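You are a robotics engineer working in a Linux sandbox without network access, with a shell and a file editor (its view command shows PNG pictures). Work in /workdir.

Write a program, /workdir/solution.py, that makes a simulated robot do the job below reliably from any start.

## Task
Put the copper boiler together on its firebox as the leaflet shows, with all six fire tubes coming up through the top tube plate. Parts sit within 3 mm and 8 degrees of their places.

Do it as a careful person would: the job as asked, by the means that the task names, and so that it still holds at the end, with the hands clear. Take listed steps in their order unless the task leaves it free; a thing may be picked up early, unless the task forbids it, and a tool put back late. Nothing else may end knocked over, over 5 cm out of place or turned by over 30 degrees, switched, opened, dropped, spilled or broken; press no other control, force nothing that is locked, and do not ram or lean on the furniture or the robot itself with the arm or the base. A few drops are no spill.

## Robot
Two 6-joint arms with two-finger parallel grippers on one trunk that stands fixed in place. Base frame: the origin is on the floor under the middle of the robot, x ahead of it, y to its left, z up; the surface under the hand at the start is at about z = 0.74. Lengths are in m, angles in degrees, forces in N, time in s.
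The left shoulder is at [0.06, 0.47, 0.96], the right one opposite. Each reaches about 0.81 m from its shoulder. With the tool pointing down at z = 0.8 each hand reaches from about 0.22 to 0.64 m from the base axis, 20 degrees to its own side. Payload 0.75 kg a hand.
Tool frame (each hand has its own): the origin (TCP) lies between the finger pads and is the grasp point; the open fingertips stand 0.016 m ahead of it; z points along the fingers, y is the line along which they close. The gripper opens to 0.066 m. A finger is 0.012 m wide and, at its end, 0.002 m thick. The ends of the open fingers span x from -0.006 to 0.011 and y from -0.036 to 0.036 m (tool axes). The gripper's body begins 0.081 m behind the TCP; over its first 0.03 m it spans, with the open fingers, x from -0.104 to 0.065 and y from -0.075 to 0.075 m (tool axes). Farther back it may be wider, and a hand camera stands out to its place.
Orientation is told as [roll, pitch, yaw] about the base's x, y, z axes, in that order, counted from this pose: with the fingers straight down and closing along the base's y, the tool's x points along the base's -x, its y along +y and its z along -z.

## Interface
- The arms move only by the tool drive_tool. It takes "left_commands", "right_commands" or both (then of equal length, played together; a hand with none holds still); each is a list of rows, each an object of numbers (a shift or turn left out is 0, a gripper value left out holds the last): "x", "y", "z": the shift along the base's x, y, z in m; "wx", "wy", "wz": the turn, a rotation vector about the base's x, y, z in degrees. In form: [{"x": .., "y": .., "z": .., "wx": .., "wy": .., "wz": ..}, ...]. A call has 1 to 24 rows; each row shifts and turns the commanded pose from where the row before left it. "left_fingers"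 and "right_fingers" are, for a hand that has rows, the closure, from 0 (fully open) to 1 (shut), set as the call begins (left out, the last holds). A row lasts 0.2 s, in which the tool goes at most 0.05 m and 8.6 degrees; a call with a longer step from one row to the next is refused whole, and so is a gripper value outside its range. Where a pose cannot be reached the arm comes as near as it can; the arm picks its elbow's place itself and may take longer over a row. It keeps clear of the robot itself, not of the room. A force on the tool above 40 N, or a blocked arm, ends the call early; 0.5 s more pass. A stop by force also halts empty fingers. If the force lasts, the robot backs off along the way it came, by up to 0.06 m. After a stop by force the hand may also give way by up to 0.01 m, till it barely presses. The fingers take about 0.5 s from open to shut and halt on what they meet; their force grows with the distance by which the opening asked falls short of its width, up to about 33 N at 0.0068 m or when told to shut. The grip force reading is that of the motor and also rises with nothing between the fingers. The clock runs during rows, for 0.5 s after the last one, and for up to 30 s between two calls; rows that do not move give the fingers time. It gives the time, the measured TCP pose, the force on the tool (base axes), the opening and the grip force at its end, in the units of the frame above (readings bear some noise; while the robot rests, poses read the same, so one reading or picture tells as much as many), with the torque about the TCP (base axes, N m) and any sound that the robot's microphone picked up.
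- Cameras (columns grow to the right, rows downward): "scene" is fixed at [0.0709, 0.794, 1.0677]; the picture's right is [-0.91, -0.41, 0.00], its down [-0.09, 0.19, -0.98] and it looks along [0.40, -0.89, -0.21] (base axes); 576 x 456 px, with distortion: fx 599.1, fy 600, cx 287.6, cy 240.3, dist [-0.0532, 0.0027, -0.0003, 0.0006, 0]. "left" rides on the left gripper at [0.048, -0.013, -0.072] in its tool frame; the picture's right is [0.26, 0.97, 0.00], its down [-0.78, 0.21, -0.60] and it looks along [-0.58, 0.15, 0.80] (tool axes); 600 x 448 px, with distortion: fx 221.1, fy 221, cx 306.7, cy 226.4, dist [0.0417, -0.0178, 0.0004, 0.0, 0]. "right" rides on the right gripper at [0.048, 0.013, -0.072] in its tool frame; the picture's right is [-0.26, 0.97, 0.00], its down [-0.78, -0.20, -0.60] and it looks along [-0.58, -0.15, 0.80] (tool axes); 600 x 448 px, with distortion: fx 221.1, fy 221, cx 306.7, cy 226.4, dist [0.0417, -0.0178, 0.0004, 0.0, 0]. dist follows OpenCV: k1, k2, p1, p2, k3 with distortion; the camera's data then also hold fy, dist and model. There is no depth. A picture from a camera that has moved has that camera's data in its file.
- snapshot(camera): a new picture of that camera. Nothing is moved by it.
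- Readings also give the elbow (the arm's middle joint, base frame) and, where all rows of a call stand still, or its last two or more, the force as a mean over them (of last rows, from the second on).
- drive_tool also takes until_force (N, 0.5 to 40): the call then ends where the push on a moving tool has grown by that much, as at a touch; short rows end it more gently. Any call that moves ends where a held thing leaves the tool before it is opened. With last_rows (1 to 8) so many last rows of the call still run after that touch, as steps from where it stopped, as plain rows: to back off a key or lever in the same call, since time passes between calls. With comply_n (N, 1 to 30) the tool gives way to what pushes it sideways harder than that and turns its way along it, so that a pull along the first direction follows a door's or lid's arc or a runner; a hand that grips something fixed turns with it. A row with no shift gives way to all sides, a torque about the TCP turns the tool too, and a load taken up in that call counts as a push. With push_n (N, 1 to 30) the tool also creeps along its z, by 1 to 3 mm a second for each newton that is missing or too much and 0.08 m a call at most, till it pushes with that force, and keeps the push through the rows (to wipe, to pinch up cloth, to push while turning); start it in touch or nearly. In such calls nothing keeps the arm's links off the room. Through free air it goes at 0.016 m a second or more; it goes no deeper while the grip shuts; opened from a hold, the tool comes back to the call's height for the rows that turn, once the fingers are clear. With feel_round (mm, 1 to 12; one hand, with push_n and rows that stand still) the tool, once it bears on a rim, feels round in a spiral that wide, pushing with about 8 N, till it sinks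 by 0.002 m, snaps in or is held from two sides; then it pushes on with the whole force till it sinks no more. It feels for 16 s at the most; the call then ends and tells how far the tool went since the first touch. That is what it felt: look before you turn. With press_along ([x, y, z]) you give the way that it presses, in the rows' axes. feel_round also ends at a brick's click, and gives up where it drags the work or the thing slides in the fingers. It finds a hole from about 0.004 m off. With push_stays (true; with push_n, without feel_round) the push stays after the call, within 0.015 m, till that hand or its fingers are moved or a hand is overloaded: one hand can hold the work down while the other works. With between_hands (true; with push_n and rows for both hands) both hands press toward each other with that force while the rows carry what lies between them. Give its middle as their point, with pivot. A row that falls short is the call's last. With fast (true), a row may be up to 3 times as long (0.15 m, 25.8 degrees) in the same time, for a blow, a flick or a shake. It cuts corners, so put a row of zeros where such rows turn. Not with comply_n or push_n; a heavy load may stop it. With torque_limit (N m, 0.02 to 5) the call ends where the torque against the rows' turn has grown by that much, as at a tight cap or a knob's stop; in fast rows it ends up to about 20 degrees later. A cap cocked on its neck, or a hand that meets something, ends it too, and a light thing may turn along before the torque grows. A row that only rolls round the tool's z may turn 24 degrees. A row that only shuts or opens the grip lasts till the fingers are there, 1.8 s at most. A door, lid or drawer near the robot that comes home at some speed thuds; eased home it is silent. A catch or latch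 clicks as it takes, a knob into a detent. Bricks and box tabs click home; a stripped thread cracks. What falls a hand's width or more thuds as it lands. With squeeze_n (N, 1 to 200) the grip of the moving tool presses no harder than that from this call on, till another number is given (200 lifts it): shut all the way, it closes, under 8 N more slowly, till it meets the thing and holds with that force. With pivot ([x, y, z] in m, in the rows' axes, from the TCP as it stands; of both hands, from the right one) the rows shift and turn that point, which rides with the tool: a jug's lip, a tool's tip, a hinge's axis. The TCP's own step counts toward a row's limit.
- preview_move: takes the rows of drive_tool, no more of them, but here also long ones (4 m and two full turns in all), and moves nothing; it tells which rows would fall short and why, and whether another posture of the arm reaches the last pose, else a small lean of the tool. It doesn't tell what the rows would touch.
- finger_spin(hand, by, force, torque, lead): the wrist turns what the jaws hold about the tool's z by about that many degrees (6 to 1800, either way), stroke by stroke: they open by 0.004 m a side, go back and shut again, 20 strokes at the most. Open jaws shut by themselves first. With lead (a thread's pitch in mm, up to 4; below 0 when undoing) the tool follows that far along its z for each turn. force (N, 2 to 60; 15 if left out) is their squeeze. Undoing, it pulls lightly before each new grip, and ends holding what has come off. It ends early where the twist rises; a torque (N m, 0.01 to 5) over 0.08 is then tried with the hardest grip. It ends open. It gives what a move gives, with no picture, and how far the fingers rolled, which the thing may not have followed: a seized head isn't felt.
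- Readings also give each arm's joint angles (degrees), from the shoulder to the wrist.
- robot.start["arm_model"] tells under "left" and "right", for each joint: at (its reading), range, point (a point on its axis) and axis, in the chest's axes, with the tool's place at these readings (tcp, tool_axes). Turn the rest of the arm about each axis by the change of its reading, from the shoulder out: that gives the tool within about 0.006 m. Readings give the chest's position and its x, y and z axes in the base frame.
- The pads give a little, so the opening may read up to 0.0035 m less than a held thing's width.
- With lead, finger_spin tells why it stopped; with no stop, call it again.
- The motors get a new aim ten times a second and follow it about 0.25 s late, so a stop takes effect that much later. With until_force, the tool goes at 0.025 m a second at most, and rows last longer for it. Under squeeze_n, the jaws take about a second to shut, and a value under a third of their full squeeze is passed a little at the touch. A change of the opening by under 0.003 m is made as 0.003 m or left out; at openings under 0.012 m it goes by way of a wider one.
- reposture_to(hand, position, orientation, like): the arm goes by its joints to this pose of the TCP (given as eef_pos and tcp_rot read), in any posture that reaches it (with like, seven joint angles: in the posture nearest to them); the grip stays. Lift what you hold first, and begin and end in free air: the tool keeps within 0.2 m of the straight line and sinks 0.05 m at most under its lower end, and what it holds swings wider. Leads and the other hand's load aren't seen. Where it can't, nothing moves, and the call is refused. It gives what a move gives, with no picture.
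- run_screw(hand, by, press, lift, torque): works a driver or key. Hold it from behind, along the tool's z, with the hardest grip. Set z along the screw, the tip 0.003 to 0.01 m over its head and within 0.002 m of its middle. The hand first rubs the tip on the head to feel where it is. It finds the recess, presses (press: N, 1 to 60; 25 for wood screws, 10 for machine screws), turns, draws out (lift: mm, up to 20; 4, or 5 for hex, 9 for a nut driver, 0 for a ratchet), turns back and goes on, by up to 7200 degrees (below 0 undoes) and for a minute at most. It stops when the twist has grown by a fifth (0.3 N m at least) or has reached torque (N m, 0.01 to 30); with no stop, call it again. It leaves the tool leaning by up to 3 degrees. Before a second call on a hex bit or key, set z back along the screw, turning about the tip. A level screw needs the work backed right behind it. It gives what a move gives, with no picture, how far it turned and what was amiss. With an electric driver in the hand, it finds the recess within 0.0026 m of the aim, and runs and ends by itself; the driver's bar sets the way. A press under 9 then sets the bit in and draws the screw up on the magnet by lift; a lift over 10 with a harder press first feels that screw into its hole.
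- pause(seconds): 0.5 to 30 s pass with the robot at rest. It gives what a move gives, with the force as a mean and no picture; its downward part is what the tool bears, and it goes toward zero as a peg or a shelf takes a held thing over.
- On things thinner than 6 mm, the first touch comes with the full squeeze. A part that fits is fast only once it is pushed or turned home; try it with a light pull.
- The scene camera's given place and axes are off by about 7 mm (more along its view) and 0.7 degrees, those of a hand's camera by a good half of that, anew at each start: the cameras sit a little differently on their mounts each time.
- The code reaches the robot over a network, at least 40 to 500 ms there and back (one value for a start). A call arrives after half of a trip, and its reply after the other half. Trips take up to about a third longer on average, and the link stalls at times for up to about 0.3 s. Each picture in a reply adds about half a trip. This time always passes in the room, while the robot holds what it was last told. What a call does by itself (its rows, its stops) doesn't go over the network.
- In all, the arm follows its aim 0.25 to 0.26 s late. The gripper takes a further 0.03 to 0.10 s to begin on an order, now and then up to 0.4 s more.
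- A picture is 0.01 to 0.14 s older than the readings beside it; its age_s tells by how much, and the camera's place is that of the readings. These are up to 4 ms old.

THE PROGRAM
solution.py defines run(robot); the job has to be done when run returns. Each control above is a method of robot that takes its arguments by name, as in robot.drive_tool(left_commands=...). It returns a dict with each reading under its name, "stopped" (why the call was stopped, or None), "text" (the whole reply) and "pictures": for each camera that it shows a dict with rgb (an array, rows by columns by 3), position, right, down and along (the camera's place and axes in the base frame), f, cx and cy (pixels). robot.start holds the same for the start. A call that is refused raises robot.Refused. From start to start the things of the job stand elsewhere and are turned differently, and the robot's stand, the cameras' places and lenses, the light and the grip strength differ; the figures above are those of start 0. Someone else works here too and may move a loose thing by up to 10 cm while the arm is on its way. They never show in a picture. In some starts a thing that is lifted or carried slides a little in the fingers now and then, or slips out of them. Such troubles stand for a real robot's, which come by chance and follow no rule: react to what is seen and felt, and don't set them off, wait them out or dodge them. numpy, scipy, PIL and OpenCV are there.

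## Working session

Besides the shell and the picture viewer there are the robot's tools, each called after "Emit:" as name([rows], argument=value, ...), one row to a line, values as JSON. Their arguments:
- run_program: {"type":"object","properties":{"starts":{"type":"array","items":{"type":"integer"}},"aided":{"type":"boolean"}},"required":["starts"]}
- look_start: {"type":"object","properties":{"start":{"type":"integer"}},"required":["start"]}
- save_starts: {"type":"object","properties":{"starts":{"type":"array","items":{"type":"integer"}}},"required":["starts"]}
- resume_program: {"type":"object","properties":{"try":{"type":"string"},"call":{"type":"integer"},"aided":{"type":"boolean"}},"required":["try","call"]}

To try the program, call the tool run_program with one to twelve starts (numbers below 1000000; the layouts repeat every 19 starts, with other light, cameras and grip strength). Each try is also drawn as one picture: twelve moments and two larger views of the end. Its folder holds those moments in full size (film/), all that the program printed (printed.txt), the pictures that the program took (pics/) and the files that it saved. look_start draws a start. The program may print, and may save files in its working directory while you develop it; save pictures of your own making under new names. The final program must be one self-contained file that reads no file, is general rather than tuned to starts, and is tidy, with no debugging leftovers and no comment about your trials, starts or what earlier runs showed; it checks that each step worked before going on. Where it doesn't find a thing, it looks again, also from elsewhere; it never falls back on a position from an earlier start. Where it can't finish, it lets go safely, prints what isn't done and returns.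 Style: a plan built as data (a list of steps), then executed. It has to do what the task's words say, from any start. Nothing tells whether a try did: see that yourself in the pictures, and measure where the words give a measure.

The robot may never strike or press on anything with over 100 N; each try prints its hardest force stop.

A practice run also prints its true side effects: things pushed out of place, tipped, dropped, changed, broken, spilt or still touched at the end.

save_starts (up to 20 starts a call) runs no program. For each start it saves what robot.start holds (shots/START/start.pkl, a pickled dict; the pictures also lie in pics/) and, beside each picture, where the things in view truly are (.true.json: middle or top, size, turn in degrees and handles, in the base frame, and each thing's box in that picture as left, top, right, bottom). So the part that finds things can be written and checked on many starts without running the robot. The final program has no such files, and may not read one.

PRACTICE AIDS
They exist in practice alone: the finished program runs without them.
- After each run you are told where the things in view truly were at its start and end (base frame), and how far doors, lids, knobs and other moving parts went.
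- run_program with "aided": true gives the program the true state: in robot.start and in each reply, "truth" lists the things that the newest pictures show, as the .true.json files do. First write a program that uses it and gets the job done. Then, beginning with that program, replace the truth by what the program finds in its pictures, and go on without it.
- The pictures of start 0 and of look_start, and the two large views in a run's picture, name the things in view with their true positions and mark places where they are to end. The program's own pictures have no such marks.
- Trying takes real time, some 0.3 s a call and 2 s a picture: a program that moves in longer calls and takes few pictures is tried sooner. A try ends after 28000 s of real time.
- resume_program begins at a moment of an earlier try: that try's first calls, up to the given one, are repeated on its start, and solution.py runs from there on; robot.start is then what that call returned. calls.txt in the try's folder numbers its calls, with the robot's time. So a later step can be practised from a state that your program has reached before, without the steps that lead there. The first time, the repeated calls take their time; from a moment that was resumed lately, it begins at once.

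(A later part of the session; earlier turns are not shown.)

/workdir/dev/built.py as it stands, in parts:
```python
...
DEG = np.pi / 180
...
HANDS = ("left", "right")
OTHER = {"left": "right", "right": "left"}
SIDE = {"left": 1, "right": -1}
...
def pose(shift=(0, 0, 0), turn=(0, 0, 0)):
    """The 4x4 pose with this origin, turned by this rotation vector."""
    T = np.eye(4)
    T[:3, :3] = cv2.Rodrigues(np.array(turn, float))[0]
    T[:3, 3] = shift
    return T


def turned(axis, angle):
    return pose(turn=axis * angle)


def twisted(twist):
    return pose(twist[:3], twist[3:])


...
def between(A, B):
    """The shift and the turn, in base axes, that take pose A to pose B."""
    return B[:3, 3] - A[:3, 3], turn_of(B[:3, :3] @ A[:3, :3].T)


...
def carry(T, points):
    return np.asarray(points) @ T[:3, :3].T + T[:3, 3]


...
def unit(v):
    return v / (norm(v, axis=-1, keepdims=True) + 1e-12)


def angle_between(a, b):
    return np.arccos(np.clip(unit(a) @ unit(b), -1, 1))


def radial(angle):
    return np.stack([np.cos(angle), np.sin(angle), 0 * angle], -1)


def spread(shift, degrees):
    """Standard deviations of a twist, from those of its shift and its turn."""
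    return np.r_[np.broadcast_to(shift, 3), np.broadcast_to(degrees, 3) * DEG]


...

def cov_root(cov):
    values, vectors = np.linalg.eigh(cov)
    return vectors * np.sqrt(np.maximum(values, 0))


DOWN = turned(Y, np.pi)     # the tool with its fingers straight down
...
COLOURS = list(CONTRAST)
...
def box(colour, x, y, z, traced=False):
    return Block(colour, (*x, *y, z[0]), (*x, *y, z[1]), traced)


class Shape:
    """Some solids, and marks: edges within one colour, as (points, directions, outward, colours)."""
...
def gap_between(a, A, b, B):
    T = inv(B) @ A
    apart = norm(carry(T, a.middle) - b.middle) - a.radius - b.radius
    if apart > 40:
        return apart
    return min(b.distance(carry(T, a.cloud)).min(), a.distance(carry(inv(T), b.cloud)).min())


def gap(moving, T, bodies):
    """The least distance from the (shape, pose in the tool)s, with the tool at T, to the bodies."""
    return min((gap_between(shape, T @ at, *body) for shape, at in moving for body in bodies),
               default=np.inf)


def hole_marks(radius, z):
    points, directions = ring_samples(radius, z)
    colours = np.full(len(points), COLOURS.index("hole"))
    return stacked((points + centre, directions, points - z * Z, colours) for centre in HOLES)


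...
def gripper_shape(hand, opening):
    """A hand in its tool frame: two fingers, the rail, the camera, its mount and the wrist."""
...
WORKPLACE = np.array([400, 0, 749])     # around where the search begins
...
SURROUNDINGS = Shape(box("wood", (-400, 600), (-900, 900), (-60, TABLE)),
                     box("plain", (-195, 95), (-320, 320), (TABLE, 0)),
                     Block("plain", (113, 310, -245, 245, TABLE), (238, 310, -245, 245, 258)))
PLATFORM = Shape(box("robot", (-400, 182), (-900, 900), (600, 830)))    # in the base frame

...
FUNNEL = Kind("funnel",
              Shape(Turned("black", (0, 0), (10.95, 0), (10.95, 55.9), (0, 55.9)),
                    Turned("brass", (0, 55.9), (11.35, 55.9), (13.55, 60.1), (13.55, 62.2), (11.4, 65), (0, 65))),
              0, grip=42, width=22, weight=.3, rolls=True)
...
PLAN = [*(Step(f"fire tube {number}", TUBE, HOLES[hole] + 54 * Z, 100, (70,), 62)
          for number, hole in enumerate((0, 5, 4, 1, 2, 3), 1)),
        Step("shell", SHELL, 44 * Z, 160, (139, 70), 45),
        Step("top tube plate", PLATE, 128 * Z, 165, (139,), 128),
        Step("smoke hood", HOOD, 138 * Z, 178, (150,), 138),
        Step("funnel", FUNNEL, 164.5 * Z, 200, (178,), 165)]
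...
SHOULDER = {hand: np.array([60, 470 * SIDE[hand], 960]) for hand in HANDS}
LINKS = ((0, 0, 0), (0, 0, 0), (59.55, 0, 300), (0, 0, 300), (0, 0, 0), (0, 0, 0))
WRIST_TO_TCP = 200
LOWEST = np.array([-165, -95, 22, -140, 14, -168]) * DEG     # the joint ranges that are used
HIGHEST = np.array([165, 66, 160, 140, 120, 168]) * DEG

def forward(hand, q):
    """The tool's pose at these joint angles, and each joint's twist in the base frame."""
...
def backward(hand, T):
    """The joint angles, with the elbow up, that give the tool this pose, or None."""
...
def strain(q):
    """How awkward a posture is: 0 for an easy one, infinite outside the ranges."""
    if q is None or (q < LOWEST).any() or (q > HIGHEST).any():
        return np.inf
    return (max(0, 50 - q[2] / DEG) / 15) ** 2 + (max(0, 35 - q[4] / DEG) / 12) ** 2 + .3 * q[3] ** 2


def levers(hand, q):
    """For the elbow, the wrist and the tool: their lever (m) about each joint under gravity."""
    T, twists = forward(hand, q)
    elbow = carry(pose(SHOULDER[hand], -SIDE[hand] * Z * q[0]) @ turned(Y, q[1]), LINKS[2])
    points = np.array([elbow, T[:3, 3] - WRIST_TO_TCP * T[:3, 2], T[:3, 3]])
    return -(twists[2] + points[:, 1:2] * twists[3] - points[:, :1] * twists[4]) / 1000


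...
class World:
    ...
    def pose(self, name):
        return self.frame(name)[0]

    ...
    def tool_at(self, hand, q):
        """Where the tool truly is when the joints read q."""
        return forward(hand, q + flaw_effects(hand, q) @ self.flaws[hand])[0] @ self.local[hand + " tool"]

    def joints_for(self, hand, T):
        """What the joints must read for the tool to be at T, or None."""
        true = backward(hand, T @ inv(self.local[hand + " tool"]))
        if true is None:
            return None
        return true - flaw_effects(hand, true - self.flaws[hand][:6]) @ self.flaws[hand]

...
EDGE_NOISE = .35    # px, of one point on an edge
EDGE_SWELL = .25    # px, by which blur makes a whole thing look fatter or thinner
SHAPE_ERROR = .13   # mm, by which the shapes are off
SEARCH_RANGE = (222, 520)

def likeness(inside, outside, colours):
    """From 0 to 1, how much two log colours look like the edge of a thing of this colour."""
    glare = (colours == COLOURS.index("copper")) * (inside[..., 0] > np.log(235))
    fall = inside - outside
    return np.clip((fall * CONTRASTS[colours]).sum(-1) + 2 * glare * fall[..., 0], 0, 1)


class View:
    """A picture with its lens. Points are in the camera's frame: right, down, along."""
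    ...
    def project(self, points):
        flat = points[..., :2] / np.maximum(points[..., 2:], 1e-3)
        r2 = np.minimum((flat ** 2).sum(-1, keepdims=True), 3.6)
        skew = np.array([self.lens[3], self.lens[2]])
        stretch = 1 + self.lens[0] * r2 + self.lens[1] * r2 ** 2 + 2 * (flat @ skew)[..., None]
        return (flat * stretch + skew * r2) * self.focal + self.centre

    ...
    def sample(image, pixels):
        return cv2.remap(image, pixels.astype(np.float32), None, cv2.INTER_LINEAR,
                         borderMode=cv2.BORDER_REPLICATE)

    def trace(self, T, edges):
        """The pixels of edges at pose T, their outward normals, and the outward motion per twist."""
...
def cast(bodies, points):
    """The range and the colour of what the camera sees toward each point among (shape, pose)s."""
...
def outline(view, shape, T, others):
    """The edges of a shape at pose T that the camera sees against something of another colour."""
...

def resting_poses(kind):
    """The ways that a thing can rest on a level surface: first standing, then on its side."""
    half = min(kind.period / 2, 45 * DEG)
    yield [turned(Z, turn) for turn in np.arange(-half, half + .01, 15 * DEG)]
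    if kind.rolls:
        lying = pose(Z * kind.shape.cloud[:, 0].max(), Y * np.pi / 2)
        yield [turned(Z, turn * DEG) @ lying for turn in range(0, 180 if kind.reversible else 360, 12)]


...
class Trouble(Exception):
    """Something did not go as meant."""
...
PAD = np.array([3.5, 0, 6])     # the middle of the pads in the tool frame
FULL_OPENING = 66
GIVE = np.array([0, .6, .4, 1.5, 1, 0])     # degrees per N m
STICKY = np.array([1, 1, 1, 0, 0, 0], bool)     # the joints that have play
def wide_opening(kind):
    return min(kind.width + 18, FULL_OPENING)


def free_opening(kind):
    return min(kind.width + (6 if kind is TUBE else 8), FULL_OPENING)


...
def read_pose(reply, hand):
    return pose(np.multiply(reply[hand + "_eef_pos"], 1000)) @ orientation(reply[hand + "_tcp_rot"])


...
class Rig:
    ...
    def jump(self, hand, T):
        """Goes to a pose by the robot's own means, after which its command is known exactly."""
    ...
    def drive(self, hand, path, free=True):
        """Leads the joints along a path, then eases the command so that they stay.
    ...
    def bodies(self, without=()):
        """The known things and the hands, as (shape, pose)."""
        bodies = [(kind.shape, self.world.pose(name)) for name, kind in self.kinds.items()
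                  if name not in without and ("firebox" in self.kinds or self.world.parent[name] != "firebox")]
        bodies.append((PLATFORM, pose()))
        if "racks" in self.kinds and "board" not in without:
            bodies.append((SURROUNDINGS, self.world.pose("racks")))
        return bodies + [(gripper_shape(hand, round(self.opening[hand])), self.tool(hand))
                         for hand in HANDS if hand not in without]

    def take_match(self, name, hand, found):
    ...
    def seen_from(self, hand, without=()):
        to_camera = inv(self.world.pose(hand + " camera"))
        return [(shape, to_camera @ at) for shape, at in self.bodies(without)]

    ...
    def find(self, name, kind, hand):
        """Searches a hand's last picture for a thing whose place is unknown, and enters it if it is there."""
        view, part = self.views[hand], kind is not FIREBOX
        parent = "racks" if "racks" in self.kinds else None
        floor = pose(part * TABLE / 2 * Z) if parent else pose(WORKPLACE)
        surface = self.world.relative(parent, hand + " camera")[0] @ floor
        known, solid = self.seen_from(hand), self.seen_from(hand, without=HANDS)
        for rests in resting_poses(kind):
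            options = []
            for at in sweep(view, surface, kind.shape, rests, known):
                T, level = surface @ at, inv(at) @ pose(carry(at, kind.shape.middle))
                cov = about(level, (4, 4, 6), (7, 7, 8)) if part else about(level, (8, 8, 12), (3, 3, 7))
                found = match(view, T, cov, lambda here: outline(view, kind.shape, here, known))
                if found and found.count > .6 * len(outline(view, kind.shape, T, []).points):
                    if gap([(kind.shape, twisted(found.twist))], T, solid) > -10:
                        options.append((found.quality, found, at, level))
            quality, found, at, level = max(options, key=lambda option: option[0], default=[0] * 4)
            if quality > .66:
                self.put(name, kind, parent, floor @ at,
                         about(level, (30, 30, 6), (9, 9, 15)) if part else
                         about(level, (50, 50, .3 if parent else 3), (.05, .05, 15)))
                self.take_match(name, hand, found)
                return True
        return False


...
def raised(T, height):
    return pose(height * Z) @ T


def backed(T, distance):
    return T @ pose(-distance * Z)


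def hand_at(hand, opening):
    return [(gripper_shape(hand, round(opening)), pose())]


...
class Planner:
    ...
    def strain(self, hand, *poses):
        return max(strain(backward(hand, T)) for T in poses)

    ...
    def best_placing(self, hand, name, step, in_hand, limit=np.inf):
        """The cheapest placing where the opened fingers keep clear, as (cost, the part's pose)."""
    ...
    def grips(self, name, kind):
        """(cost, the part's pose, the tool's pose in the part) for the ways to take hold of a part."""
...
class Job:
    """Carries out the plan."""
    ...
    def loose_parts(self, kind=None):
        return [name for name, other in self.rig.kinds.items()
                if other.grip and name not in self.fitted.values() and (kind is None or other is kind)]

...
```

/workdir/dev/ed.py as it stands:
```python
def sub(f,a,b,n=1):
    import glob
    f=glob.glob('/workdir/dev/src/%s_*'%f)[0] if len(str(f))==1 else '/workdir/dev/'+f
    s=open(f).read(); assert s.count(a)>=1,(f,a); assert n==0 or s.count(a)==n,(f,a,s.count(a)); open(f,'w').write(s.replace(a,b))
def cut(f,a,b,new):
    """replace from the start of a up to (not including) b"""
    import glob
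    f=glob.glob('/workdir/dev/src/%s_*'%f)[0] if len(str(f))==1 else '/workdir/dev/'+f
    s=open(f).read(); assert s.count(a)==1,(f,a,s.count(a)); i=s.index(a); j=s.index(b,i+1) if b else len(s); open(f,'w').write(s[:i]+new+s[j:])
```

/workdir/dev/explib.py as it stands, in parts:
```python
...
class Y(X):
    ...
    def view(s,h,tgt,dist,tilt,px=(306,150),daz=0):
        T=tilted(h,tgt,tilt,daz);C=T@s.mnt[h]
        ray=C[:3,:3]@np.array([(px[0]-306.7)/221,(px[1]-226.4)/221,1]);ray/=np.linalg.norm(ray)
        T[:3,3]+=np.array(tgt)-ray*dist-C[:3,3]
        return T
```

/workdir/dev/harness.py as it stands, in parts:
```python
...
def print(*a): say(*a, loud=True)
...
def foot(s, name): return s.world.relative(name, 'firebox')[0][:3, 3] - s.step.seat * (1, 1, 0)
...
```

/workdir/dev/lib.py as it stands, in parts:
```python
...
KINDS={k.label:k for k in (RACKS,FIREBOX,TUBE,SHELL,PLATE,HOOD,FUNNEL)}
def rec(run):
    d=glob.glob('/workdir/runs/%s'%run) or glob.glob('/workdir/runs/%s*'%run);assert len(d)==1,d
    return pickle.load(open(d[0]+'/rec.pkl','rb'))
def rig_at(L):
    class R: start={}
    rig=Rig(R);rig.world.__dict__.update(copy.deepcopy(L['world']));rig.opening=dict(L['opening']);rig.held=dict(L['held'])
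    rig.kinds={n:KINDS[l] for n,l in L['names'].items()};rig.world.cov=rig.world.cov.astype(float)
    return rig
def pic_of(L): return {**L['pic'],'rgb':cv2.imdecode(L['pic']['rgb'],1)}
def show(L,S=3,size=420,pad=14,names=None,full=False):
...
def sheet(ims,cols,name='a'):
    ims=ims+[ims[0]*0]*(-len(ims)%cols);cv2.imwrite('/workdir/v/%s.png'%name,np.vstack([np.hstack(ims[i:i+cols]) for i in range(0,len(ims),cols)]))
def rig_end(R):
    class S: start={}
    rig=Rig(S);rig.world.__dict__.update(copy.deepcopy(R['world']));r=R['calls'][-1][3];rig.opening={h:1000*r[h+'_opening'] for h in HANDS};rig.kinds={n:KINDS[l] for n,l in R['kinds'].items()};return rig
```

View /workdir/runs/017_start7/film.png

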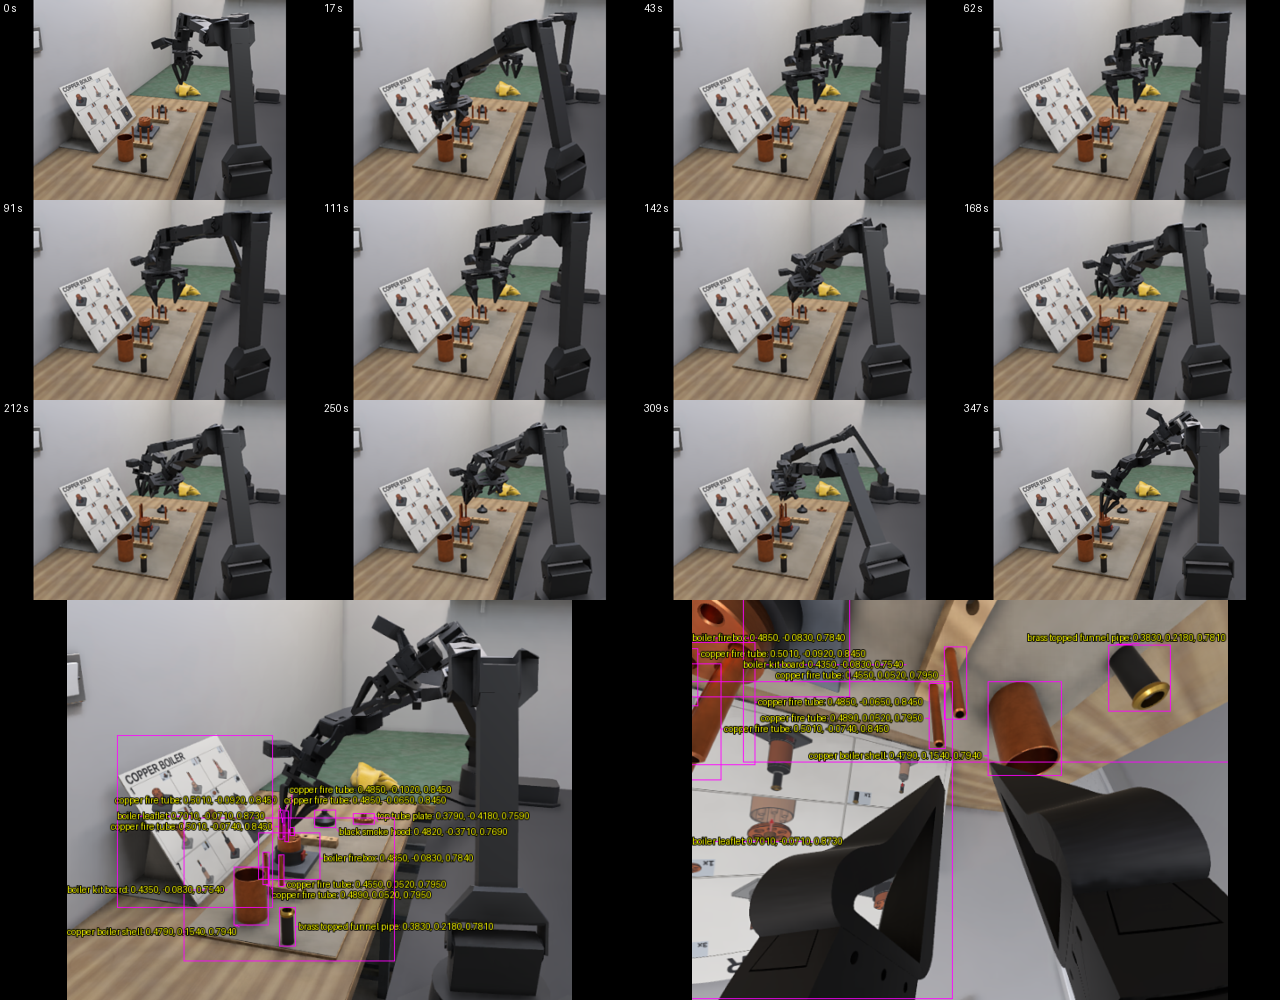

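```bash
cd /workdir/dev; export OMP_NUM_THREADS=1; cat >> lib.py <<'E'
def job_at(run,n):
    R=rec(run);m=R['marks'][min(R['marks'],key=lambda k:abs(k-n))]
    class S: start={}
    job=Job(S);job.world.__dict__.update(copy.deepcopy(m['world']));job.rig.__dict__.update(copy.deepcopy(m['rig']));job.rig.kinds.update({n:KINDS[l] for n,l in m['kinds'].items()});job.fitted.update(m['fitted'])
    for h in HANDS: job.rig.views[h]=View(pic_of([L for L in R['looks'] if L['hand']==h][0]))
    return job
E
python3 - <<'E'
from lib import *
job=job_at('017_start16',325);pl=job.planner;rig=job.rig;w=job.world
name=job.loose_parts(FUNNEL)[0];T=w.pose(name);print(carry(T,FUNNEL.shape.middle),T[:3,2],w.pose('racks')[:3,3],w.flaws['left']/DEG)
rows=[]
for cost,end,G in pl.grips(name,FUNNEL):
    tool=end@G;h='left';s=pl.strain(h,tool)
    if s==np.inf: continue
    more,place=pl.best_placing(h,name,PLAN[9],inv(G))
    mv=hand_at(h,40);ap=[backed(tool,b) for b in (0,16,32)]
    gs=[min(gap(mv,a,[b]) for a in ap) for b in ((PLATFORM,pose()),(SURROUNDINGS,w.pose('racks')))]
    q=w.joints_for(h,tool);rd=gap(mv,forward(h,q)[0],[(PLATFORM,pose())])
    if gs[0]>-8 and gs[1]>-3: rows.append((np.arccos(-G[2,2])/DEG,np.arccos(-tool[2,2])/DEG,cost,s,more,*gs,rd,gap(mv,tool,[(FUNNEL.shape,end)]),pl.strain(h,ap[2],raised(tool,60))))
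print('lean tilt cost strain more plat surr read own strain2');print(np.array(rows))
E
```

```text
[487.57 -89.01 742.80] [-0.04 -1.00  0.03] [ 384.00   13.61  751.77] [ 0.44  0.15 -0.08  0.66 -0.35  0.86 -1.27  1.54 -0.80 -1.44 -1.27 -2.06  0.10  0.00  0.00  0.00  0.00]
lean tilt cost strain more plat surr read own strain2
[]
```

```bash
cd /workdir/dev; export OMP_NUM_THREADS=1; awk -F'[][]' '$2<=60' ../runs/017_start16/lines.txt | grep -i "funn" | cut -c1-220 | head -20;  awk -F'[][]' '$2>=325 && $2<=345' ../runs/017_start16/lines.txt | cut -c1-200
```

```text
[17] find funnel #8 left T [476.3 -89.3 756.4] tilt 85
[20]   look r firebx:0.92/221 rackss:1.00/13 funne8:-
[22]   look r firebx:0.89/194 rackss:1.00/32 funne8:0.81/26
[22] is_there funnel #8 T
[39]   look l firebx:0.94/238 rackss:0.96/48 fire 1:- fire 2:- fire 3:1.00/28 fire 4:- fire 5:- fire 6:0.93/55 shell7:- funne8:0.46/48 top t9:- smoke0:-
[41]   look l firebx:0.90/233 rackss:0.98/62 fire 1:0.94/53 fire 2:0.92/53 fire 3:1.00/36 fire 4:1.00/19 fire 5:0.96/53 fire 6:1.00/53 shell7:0.86/21 funne8:0.47/38 top t9:- smoke0:1.00/41
[43]   look l firebx:0.86/236 rackss:0.97/34 fire 1:- fire 2:0.98/53 fire 3:0.89/53 fire 4:- fire 5:- fire 6:- shell7:- funne8:0.49/43 top t9:0.81/27 smoke0:1.00/53
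[46]   look r firebx:0.98/234 rackss:0.98/44 fire 1:- fire 2:- fire 3:0.98/56 fire 4:1.00/23 fire 5:- fire 6:- shell7:0.98/60 funne8:0.39/54 top t9:- smoke0:-
[48]   look r firebx:0.87/239 rackss:1.00/31 fire 1:- fire 2:- fire 3:- fire 4:- fire 5:1.00/53 fire 6:1.00/53 shell7:1.00/109 funne8:0.73/22 top t9:- smoke0:-
[50]   look r firebx:0.93/237 rackss:0.98/64 fire 1:- fire 2:0.95/39 fire 3:0.96/54 fire 4:0.98/47 fire 5:1.00/53 fire 6:1.00/27 shell7:- funne8:0.47/47 top t9:- smoke0:-
[325]   look l firebx:1.00/50 rackss:1.00/47 smoke0:0.88/67 | r firebx:0.92/39 rackss:1.00/52 smoke0:1.00/66
[325] seated T [ -0.4  -0.4 136.9]
[325] STEP funnel
[325] funnel: no hand can take the funnel.
[334]   look l firebx:0.98/65 rackss:0.86/29 funne8:- | r firebx:- rackss:- funne8:0.49/43
[337]   look r firebx:0.91/67 rackss:- funne8:0.42/48
[339]   look r firebx:0.80/41 rackss:1.00/24 funne8:0.46/46
[343]   look l firebx:0.88/77 rackss:- funne8:0.59/37
[343] is_there funnel #8 T
[343] STEP funnel
[343] funnel: no hand can take the funnel.
```

```bash
cd /workdir/dev; export OMP_NUM_THREADS=1; python3 - <<'E'
from lib import *
R=rec('017_start16');ims=[]
Ls=R['looks']
for n in (17,22,46,343):
    L=min(Ls,key=lambda L:abs(L['n']-n));print(L['n'],L['hand']);ims.append(show(L,size=600,full=True))
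sheet(ims,2)
E
```

```text
17 left
22 right
46 right
343 left
```

View /workdir/v/a.png

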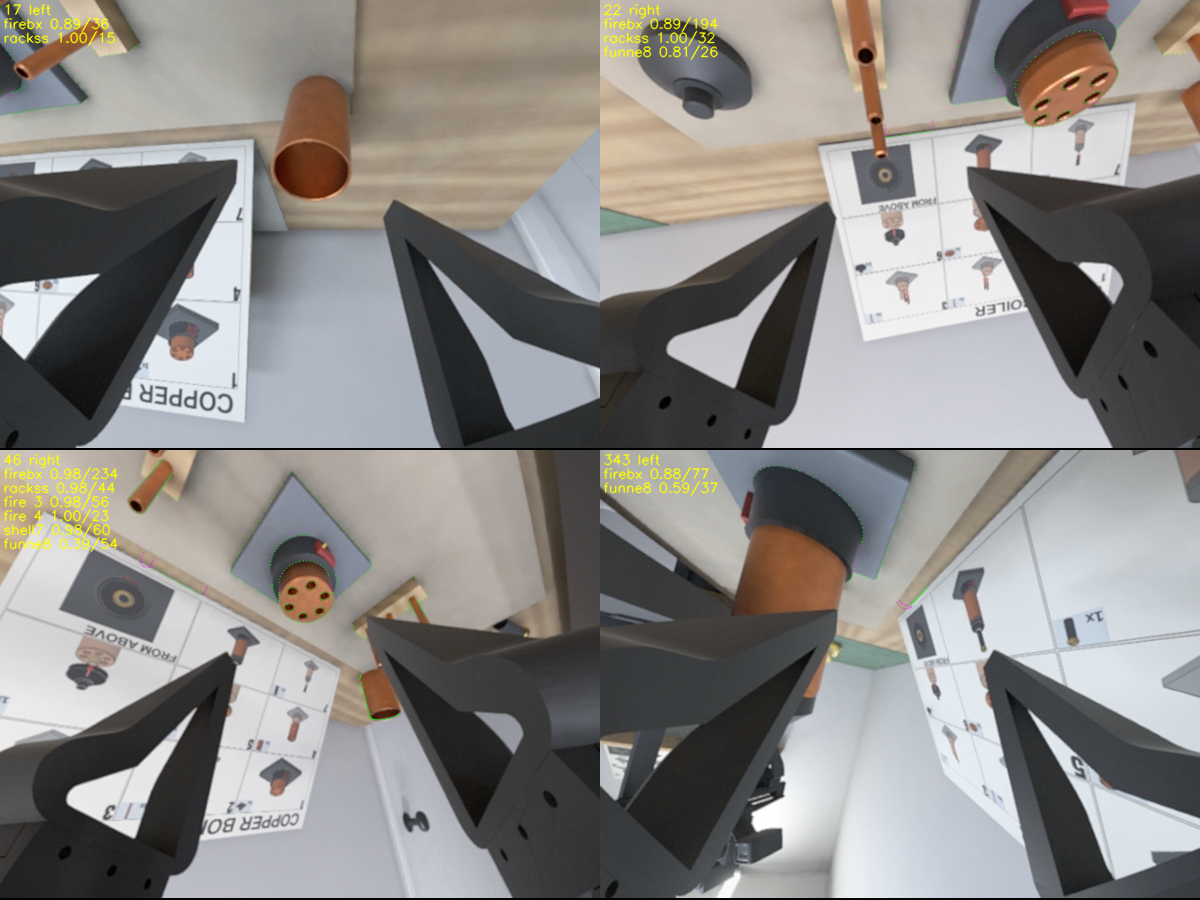

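```bash
cd /workdir/dev; export OMP_NUM_THREADS=1; cat > s2.py <<'E'
from lib import *
D={}
def inner(v,shape,T,oth):
    px=v.project(carry(T,shape.cloud));lo,hi=px.min(0),px.max(0)
    g=np.stack(np.meshgrid(*[np.linspace(a,b,24) for a,b in zip(lo,hi)]),-1).reshape(-1,2);g=g[((g>0)&(g<v.size-1)).all(1)]
    if not len(g): return
    rays=v.rays(g);t,c=cast([(shape,T)],rays);t2,_=cast(oth,rays);m=(t<t2)&(c==shape.solids[0].colour)
    if m.sum()<20: return
    return np.median(v.sample(v.log,g[m][None])[0],0),np.percentile(v.log.mean(2),70)
for d in sorted(glob.glob('/workdir/runs/017*')):
    R=rec(os.path.basename(d))
    for L in R['looks']:
        if any(L['held'].values()): continue
        rig=None
        for n,s in {s[0]:s for s in L['seen']}.items():
            if s[1] and s[2]>25 and n in L['names'] and '#' in n and L['world']['parent'][n]!='firebox':
                ph=d.endswith('start16') and 'funnel' in n
                if s[1]>.85 or ph:
                    if rig is None: rig=rig_at(L);v=View(pic_of(L))
                    r=inner(v,rig.kinds[n].shape,s[3],rig.seen_from(L['hand'],[n,'board']))
                    if r: c,ref=r;D.setdefault('PHANTOM' if ph else L['names'][n],[]).append((c[0]-c[2],c[0]-c[1],c.mean()-ref,c.mean()))
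for k,a in D.items():
    print(k,len(a));print(np.percentile(a,[0,2,50,98,100],axis=0).T)
E
python3 s2.py
```

```text
shell 53
[[ 0.81  0.86  1.08  1.42  1.43]
 [ 0.41  0.45  0.56  0.67  0.69]
 [-1.21 -1.15 -0.94 -0.77 -0.69]
 [ 3.53  3.62  4.01  4.30  4.36]]
funnel 46
[[-0.09 -0.07  0.11  0.25  0.27]
 [-0.08 -0.06  0.07  0.11  0.12]
 [-1.56 -1.52 -1.40 -0.82 -0.80]
 [ 3.23  3.27  3.51  4.11  4.14]]
smoke hood 75
[[-0.15 -0.12 -0.07  0.15  0.21]
 [-0.09 -0.06 -0.01  0.11  0.19]
 [-1.24 -1.17 -0.95 -0.81 -0.81]
 [ 3.63  3.69  4.00  4.30  4.35]]
fire tube 441
[[ 0.64  0.84  1.11  1.29  1.34]
 [ 0.34  0.46  0.58  0.65  0.67]
 [-1.01 -0.98 -0.82 -0.67 -0.35]
 [ 3.77  3.90  4.14  4.42  4.56]]
top tube plate 34
[[ 0.65  0.73  0.87  1.02  1.04]
 [ 0.31  0.38  0.49  0.56  0.56]
 [-0.85 -0.70 -0.43  0.11  0.20]
 [ 4.01  4.03  4.44  5.00  5.19]]
PHANTOM 26
[[ 0.06  0.09  0.24  0.30  0.30]
 [ 0.01  0.03  0.08  0.13  0.13]
 [-0.29 -0.29 -0.18 -0.01  0.01]
 [ 4.76  4.78  4.96  5.14  5.15]]
```

```bash
cd /workdir/dev; export OMP_NUM_THREADS=1; cp -r src src_017; python3 - <<'E'
from ed import *
cut(2,'def gap(moving, T, bodies):','def hole_marks','''def gap(bodies, others):
    """The least distance between two sets of bodies, each a (shape, pose)."""
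    return min((gap_between(*body, *other) for body in bodies for other in others), default=np.inf)


''')
sub(2,'PLATFORM = Shape','FOREARM = Shape(box("robot", (-35, 35), (-35, 35), (0, 300)))\nPLATFORM = Shape')
sub(3,'''def levers(hand, q):''','''def elbow_pose(hand, q):
    return pose(SHOULDER[hand], -SIDE[hand] * Z * q[0]) @ turned(Y, q[1]) @ pose(LINKS[2], Y * q[2])


def arm_at(hand, T, opening=FULL_OPENING):
    """The bodies of the gripper and of the forearm, with the tool at T."""
    q = backward(hand, T)
    forearm = [] if q is None else [(FOREARM, elbow_pose(hand, q))]
    return [(gripper_shape(hand, round(opening)), T)] + forearm


def levers(hand, q):''')
sub(3,'''    elbow = carry(pose(SHOULDER[hand], -SIDE[hand] * Z * q[0]) @ turned(Y, q[1]), LINKS[2])
    points = np.array([elbow, T''','''    points = np.array([elbow_pose(hand, q)[:3, 3], T''')
sub(3,'WRIST_TO_TCP = 200\n','WRIST_TO_TCP = 200\nFULL_OPENING = 66\n')
sub(5,'FULL_OPENING = 66\n','')
sub(5,'''        return bodies + [(gripper_shape(hand, round(self.opening[hand])), self.tool(hand))
                         for hand in HANDS if hand not in without]
''','''        return bodies + [body for hand in HANDS if hand not in without for body in self.arm(hand)]

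    def arm(self, hand, T=None):
        """The bodies of an arm as it stands, or with its tool at T."""
        return arm_at(hand, self.tool(hand) if T is None else T, self.opening[hand])

    def laden_arm(self, hand, T):
        """The bodies of an arm and of what it holds, with its tool at T."""
        part = self.held[hand]
        return self.arm(hand, T) + ([(self.kinds[part].shape, T @ self.world.local[part])] if part else [])
''')
sub(5,'''                if found and found.count > .6 * len(outline(view, kind.shape, T, []).points):
                    if gap([(kind.shape, twisted(found.twist))], T, solid) > -10:
                        options.append((found.quality, found, at, level))
''','''                there = T @ twisted(found.twist) if found else T
                if is_convincing(view, kind.shape, there, found) and gap([(kind.shape, there)], solid) > -10:
                    options.append((found.quality, found, at, level))
''')
sub(5,'''            quality, found, at, level = max(options, key=lambda option: option[0], default=[0] * 4)
            if quality > .66:
''','''            if options:
                _, found, at, level = min(options, key=by_cost)
''')
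sub(5,'options.append((found.quality, found','options.append((-found.quality, found')
sub(1,'''def cov_root(cov):''','''def by_cost(option):
    return option[0]


def cov_root(cov):''')
sub(4,'''def resting_poses(kind):''','''def is_convincing(view, shape, T, found):
    """Whether a match at pose T covers most of a shape, and fills it with the right colour."""
    edges = outline(view, shape, T, [])
    if not found or found.quality < .66 or not 12 < len(edges.points) < found.count / .6:
        return False
    pixels, normals, _ = view.trace(T, edges)
    inside = view.sample(view.log, (pixels - 2 * normals)[None])[0]
    pale = inside.mean(1) > np.percentile(view.log.mean(2), 70) - .5
    grey = (inside[:, 0] - inside[:, 1] < .22) & (inside[:, 0] < GLARE)
    wrong = pale & (edges.colours == COLOURS.index("black")) | grey & (edges.colours == COLOURS.index("copper"))
    return wrong.mean() < .3


def resting_poses(kind):''')
sub(4,'(inside[..., 0] > np.log(235))','(inside[..., 0] > GLARE)')
sub(4,'SEARCH_RANGE = (222, 520)','GLARE = np.log(235)\nSEARCH_RANGE = (222, 520)')
E
cat > src/6_moves.py <<'E'


# ---------------------------------------------------------------- choosing poses and ways

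Grasp = namedtuple("Grasp", "hand name tool")   # the tool's pose is given in the part's frame
TRAVEL_GAP = 14
BACK_OFF = 32
HEADROOM = 115      # the height over the board that clears every loose thing
CEILING = 1130


def facing(azimuth, tilt):
    """The tool's turn with the fingers tilted from straight down toward this azimuth."""
    return turned(Z, azimuth) @ turned(Y, -tilt) @ DOWN


def heading(hand, point):
    x, y, _ = point - SHOULDER[hand]
    return np.arctan2(y, x)


def aside(hand, T):
    """By how much the hand's back, seen from above, points past the arm's own heading."""
    return angle_between((T[:3, 2] - T[:3, 0]) * (1, 1, 0), radial(heading(hand, T[:3, 3])))


def raised(T, height):
    return pose(height * Z) @ T


def backed(T, distance):
    return T @ pose(-distance * Z)


def effort(hand, *poses):
    """The greatest strain that an arm has at these tool poses."""
    return max(strain(backward(hand, T)) for T in poses)


PARKED = {hand: pose((310, 220 * SIDE[hand] - 30, 1010)) @ facing(-SIDE[hand] * 45 * DEG, 0)
          for hand in HANDS}


class Planner:
    """Picks grasps, viewpoints and ways that the arms reach and that keep clear of things."""

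    def __init__(self, rig):
        self.rig, self.world = rig, rig.world

    def is_allowed(self, hand, q, opening):
        """Whether the hand stays off the robot's platform by the robot's own reckoning."""
        return q is not None and gap(arm_at(hand, forward(hand, q)[0], opening), [(PLATFORM, pose())]) > 2

    def lift(self, hand, T, height):
        """Joint poses from T straight up to this height, or as far as the arm reaches."""
        higher = (self.world.joints_for(hand, raised(T, rise))
                  for rise in np.arange(12, height - T[2, 3] + 12, 12))
        return [self.world.joints_for(hand, T), *itertools.takewhile(lambda q: strain(q) < np.inf, higher)]

    def way(self, hand, start, goal):
        """Joint paths up, over and down between two tool poses, as low as the things allow, or None."""
        rig = self.rig
        bodies = rig.bodies(without=[hand, rig.held[hand]])
        ends = [(T[:3, 3], gap(rig.laden_arm(hand, T), bodies) - 1.5) for T in (start, goal)]

        def free(q):
            T = self.world.tool_at(hand, q)
            needed = min(TRAVEL_GAP, *(room + .3 * norm((T[:3, 3] - end)[:2]) for end, room in ends))
            return gap(rig.laden_arm(hand, T), bodies) > needed and self.is_allowed(hand, q, rig.opening[hand])

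        if any(self.world.joints_for(hand, T) is None for T in (start, goal)) or ends[1][1] < -6:
            return None
        columns = [self.lift(hand, T, CEILING) for T in (start, goal)]
        columns = [column[:1] + list(itertools.takewhile(free, column[1:])) for column in columns]
        heights = np.arange(min(start[2, 3], goal[2, 3]), CEILING, 12)
        for counts in dict.fromkeys(
                tuple(min(len(column), 1 + max(0, int(np.ceil((height - T[2, 3]) / 12))))
                      for column, T in zip(columns, (start, goal))) for height in heights):
            up, down = columns[0][:counts[0]], columns[1][:counts[1]][::-1]
            a, b = up[-1], down[0]
            count = 2 + int(norm((b - a) * (500, 500, 400, 150, 200, 100)) / 22)
            over = list(a + (b - a) * (.5 - .5 * np.cos(np.linspace(0, np.pi, count + 1)[1:, None])))
            if all(map(free, over[2::4] + over)):
                return [path for path in (up[1:], over, down[1:]) if path]
        return None

    def detours(self, hand, start, goal):
        """Lists of stops to try on a way: none, then one near either end, then the parking place too."""
        yield []
        for parking in ([], [PARKED[hand]]):
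            for distance, turn in itertools.product((70, 140), (180, 125, -125, 70, -70)):
                first, last = (pose(15 * Z + distance * radial(heading(hand, T[:3, 3]) + turn * DEG)) @ T
                               for T in (start, goal))
                yield from ([first, *parking], [*parking, last])

    def route(self, hand, goal):
        """Joint paths from here to a pose, or None."""
        start, bodies = self.rig.tool(hand), self.rig.bodies(without=[hand, self.rig.held[hand]])
        for stops in self.detours(hand, start, goal):
            if all(effort(hand, T) < np.inf and gap(self.rig.laden_arm(hand, T), bodies) > TRAVEL_GAP
                   for T in stops):
                ends = [start, *stops, goal]
                legs = list(itertools.takewhile(bool, (self.way(hand, *leg) for leg in zip(ends, ends[1:]))))
                if len(legs) > len(stops):
                    return list(itertools.chain(*legs))
        return None

    def travel(self, hand, goal, direct=False):
        """Goes to a pose if there is a way, and tells whether there is."""
        paths = self.way(hand, self.rig.tool(hand), goal) if direct else self.route(hand, goal)
        for path in paths or ():
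            self.rig.drive(hand, path)
        return bool(paths)

    def go(self, hand, goal):
        """Goes to a pose. The other hand makes room if it is in the way."""
        other = OTHER[hand]
        if not self.travel(hand, goal, direct=True):
            if not self.rig.held[other] and not self.is_parked(other):
                self.travel(other, PARKED[other])
            if not self.travel(hand, goal):
                raise Trouble(f"the {hand} hand has no free way")

    def rise(self, hand):
        """Takes the hand, and what it holds, straight up out of whatever it is among."""
        rig = self.rig
        things, other = rig.bodies(without=[*HANDS, rig.held[hand]]), rig.arm(OTHER[hand])
        room = min(TRAVEL_GAP, gap(rig.arm(hand), other) - 2)

        def must_go_on(q):
            bodies = rig.laden_arm(hand, self.world.tool_at(hand, q))
            lowest = min(carry(T, shape.cloud)[:, 2].min() for shape, T in bodies)
            return (lowest < WORKPLACE[2] + HEADROOM or gap(bodies, things) < 35) and gap(bodies, other) > room

        path = list(itertools.takewhile(must_go_on, self.lift(hand, rig.tool(hand), CEILING)))
        if path[1:]:
            rig.drive(hand, path[1:], free=False)

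    def is_parked(self, hand):
        shift, turn = between(self.rig.tool(hand), PARKED[hand])
        return norm(shift) < 40 and norm(turn) < 15 * DEG

    def park(self, hand):
        if not self.is_parked(hand):
            self.go(hand, PARKED[hand])
        if self.rig.adrift[hand]:
            self.rig.jump(hand, PARKED[hand])

    def viewpoints(self, hand, target, distance, tilt, azimuth, avoid=()):
        """Free (cost, tool pose)s whose camera looks at the target, those nearest to the wish first."""
        mount, options = self.world.local[hand + " camera"], []
        ray = mount[:3, :3] @ unit(np.array([0, -.39, 1]))
        for far, lean, turn in itertools.product(
                distance + np.arange(0, 121, 30), np.arange(0, 61, 10) * DEG, np.arange(-60, 61, 15) * DEG):
            T = facing(heading(hand, target) + turn, lean)
            T[:3, 3] = target - carry(T, mount[:3, 3] + far * ray)
            off = angle_between(radial(heading(hand, target) + turn), radial(azimuth))
            cost = (far - distance) / 40 + ((lean - tilt) / (15 * DEG)) ** 2 + (off / (20 * DEG)) ** 2
            options.append((cost + effort(hand, T, raised(T, 20)), T))
        bodies = self.rig.bodies(without=[hand]) + list(avoid)
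        for cost, T in sorted(options, key=by_cost):
            if cost < np.inf and gap(arm_at(hand, T), bodies) > 30:
                yield cost, T

    def sharpest(self, hand, viewpoints, part, others):
        """The first viewpoints, each dearer by how unsure its picture would leave a part's foot."""
        view, (shape, at), options = self.rig.views[hand], part, []
        for cost, T in itertools.islice(viewpoints, 25):
            to_camera = inv(T @ self.world.local[hand + " camera"])
            edges = outline(view, shape, to_camera @ at,
                            [(other, to_camera @ there) for other, there in others + arm_at(hand, T)])
            rows = np.c_[view.trace(to_camera @ at, edges)[2], np.full(len(edges.points), EDGE_SWELL)]
            cov = inv(rows.T @ rows / EDGE_NOISE ** 2 + np.diag(np.r_[spread(1, 2), 1] ** -2.))
            options.append((cost + 12 * np.sqrt(np.trace(cov[:3, :3]) / 3), T))
        return sorted(options, key=by_cost)

    def placings(self, hand, step, in_hand):
        """(cost, the part's pose when let go) for the turns about its axis that the arm reaches."""
        firebox, options = self.world.pose("firebox"), []
        for turn in np.arange(0, 2 * np.pi - 1e-6, step.kind.period or 15 * DEG):
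            part = firebox @ pose((*step.seat[:2], step.let_go), turn * Z)
            T = part @ inv(in_hand)
            cost = effort(hand, T, raised(T, step.over + 10 - step.let_go))
            if cost < np.inf:
                options.append((cost + (aside(hand, T) / (35 * DEG)) ** 2, part))
        return sorted(options, key=by_cost)

    def best_placing(self, hand, name, step, in_hand):
        """The cheapest placing where the opened fingers keep clear, as (cost, the part's pose)."""
        best, bodies = (np.inf, None), self.rig.bodies(without=[*HANDS, name])
        for cost, part in self.placings(hand, step, in_hand):
            if cost < best[0]:
                room = gap(arm_at(hand, part @ inv(in_hand), free_opening(step.kind)), bodies)
                if room > .5:
                    best = min(best, (cost + max(0, 4 - room) / 2, part), key=by_cost)
        return best

    def grips(self, name, kind):
        """(cost, the part's pose, the tool's pose in the part) for the ways to take hold of a part."""
        part, height = self.world.pose(name), 2 * kind.shape.middle[2]
        ends = [part, part @ pose(height * Z, np.pi * X)] if kind.reversible else [part]
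        shallows = (0,) if abs(part[2, 2]) > .5 else (0, 3, 6)
        for end, lean, flip, turn, shallow in itertools.product(
                ends, np.arange(20, 91, 10) * DEG, (0, np.pi), np.arange(0, 360, 15) * DEG, shallows):
            T = facing(turn, lean) @ turned(Z, flip)
            T[:3, 3] = kind.grip * Z - carry(T, PAD + shallow * Z)
            if end[2, 2] > -.5 and (end @ T)[2, 2] < -.15:
                yield ((lean - 30 * DEG) / (25 * DEG)) ** 2 + flip + (shallow / 4) ** 2, end, T

    def crowding(self, hand, name, kind, tool):
        """What it costs that the fingers come near other things on their way to a part."""
        opening, bodies = wide_opening(kind), self.rig.bodies(without=[*HANDS, name])
        approach = [backed(tool, back) for back in (0, BACK_OFF / 2, BACK_OFF)]
        room = min(gap(arm_at(hand, T, opening), bodies) for T in approach)
        if (room < 1 or gap(arm_at(hand, tool, opening), [(kind.shape, self.world.pose(name))]) < 0 or
                not all(self.is_allowed(hand, self.world.joints_for(hand, T), opening) for T in approach)):
            return np.inf
        return max(0, 8 - room) / 2

    def best_grasp(self, names, step, failed):
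        """The best way to take one of these parts such that the same hold can put it in place.

        Grasps like the (hand, tool pose)s that failed cost more.
        """
        middle = self.world.pose("firebox")[1, 3]
        options = [(cost + effort(hand, end @ T) + (aside(hand, end @ T) / (70 * DEG)) ** 2
                    + 2 * (SIDE[hand] * (end[1, 3] - middle) < 0), hand, name, end, T)
                   for name in names for cost, end, T in self.grips(name, step.kind) for hand in HANDS]
        best, placings = (np.inf, None), {}
        for cost, hand, name, end, T in sorted(options, key=by_cost):
            if cost >= best[0]:
                break
            tool, key = end @ T, (hand, *(T[:3, :3].ravel() if step.kind.period else T[2]).round(3))
            if key not in placings:
                placings[key] = self.best_placing(hand, name, step, inv(T))[0]
            cost += placings[key] + max(0, effort(hand, backed(tool, BACK_OFF), raised(tool, 60)) - 3)
            cost += sum(1 + 2 * np.exp(-(norm(between(old, tool)[1]) / (30 * DEG)) ** 2)
                        for other, old in failed if other == hand)
            if cost < best[0]:
                grasp = Grasp(hand, name, inv(self.world.pose(name)) @ tool)
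                best = min(best, (cost + self.crowding(hand, name, step.kind, tool), grasp), key=by_cost)
        if best[1] is None:
            raise Trouble(f"no hand can take the {step.kind.label}")
        return best[1]
E
python3 - <<'E'
from lib import *
R=rec('017_start7');rig=rig_end(R)
print(gap(rig.arm('left'),rig.arm('right')),[[round(gap([a],[b])) for a in rig.arm('left')] for b in rig.arm('right')])
rd={h:arm_at(h,forward(h,rig.world.joints[h])[0],rig.opening[h]) for h in HANDS};print([[round(gap([a],[b])) for a in rd['left']] for b in rd['right']])
for d in sorted(glob.glob('/workdir/runs/017*')):
    R=rec(os.path.basename(d));g=[]
    for c in R['calls'][3:]:
        r=c[3];g.append(gap(*[arm_at(h,read_pose(r,h),r[h+'_opening']*1000) for h in HANDS]))
    print(d[-7:],np.sort(g)[[0,1,5,20]])
E
```

```text
8.719509040917963 [[20, 94], [9, 47]]
[[16, 88], [3, 42]]
_start1 [ 21.99  22.23  28.66  32.03]
start10 [ 14.56  18.13  25.77  32.47]
start12 [  2.58   2.96   8.46  23.94]
start13 [ 23.51  24.30  32.95  38.94]
start14 [-9.49  5.19  6.94 21.49]
start15 [ 16.63  17.18  29.11  33.38]
start16 [ 14.95  15.42  22.75  39.69]
_start3 [ 12.74  12.79  17.27  30.20]
_start5 [ 10.26  10.45  15.84  30.43]
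_start6 [  5.16   5.54  22.42  37.03]
_start7 [  3.03  20.49  27.90  34.01]
_start8 [  9.32  15.62  18.55  28.86]
```

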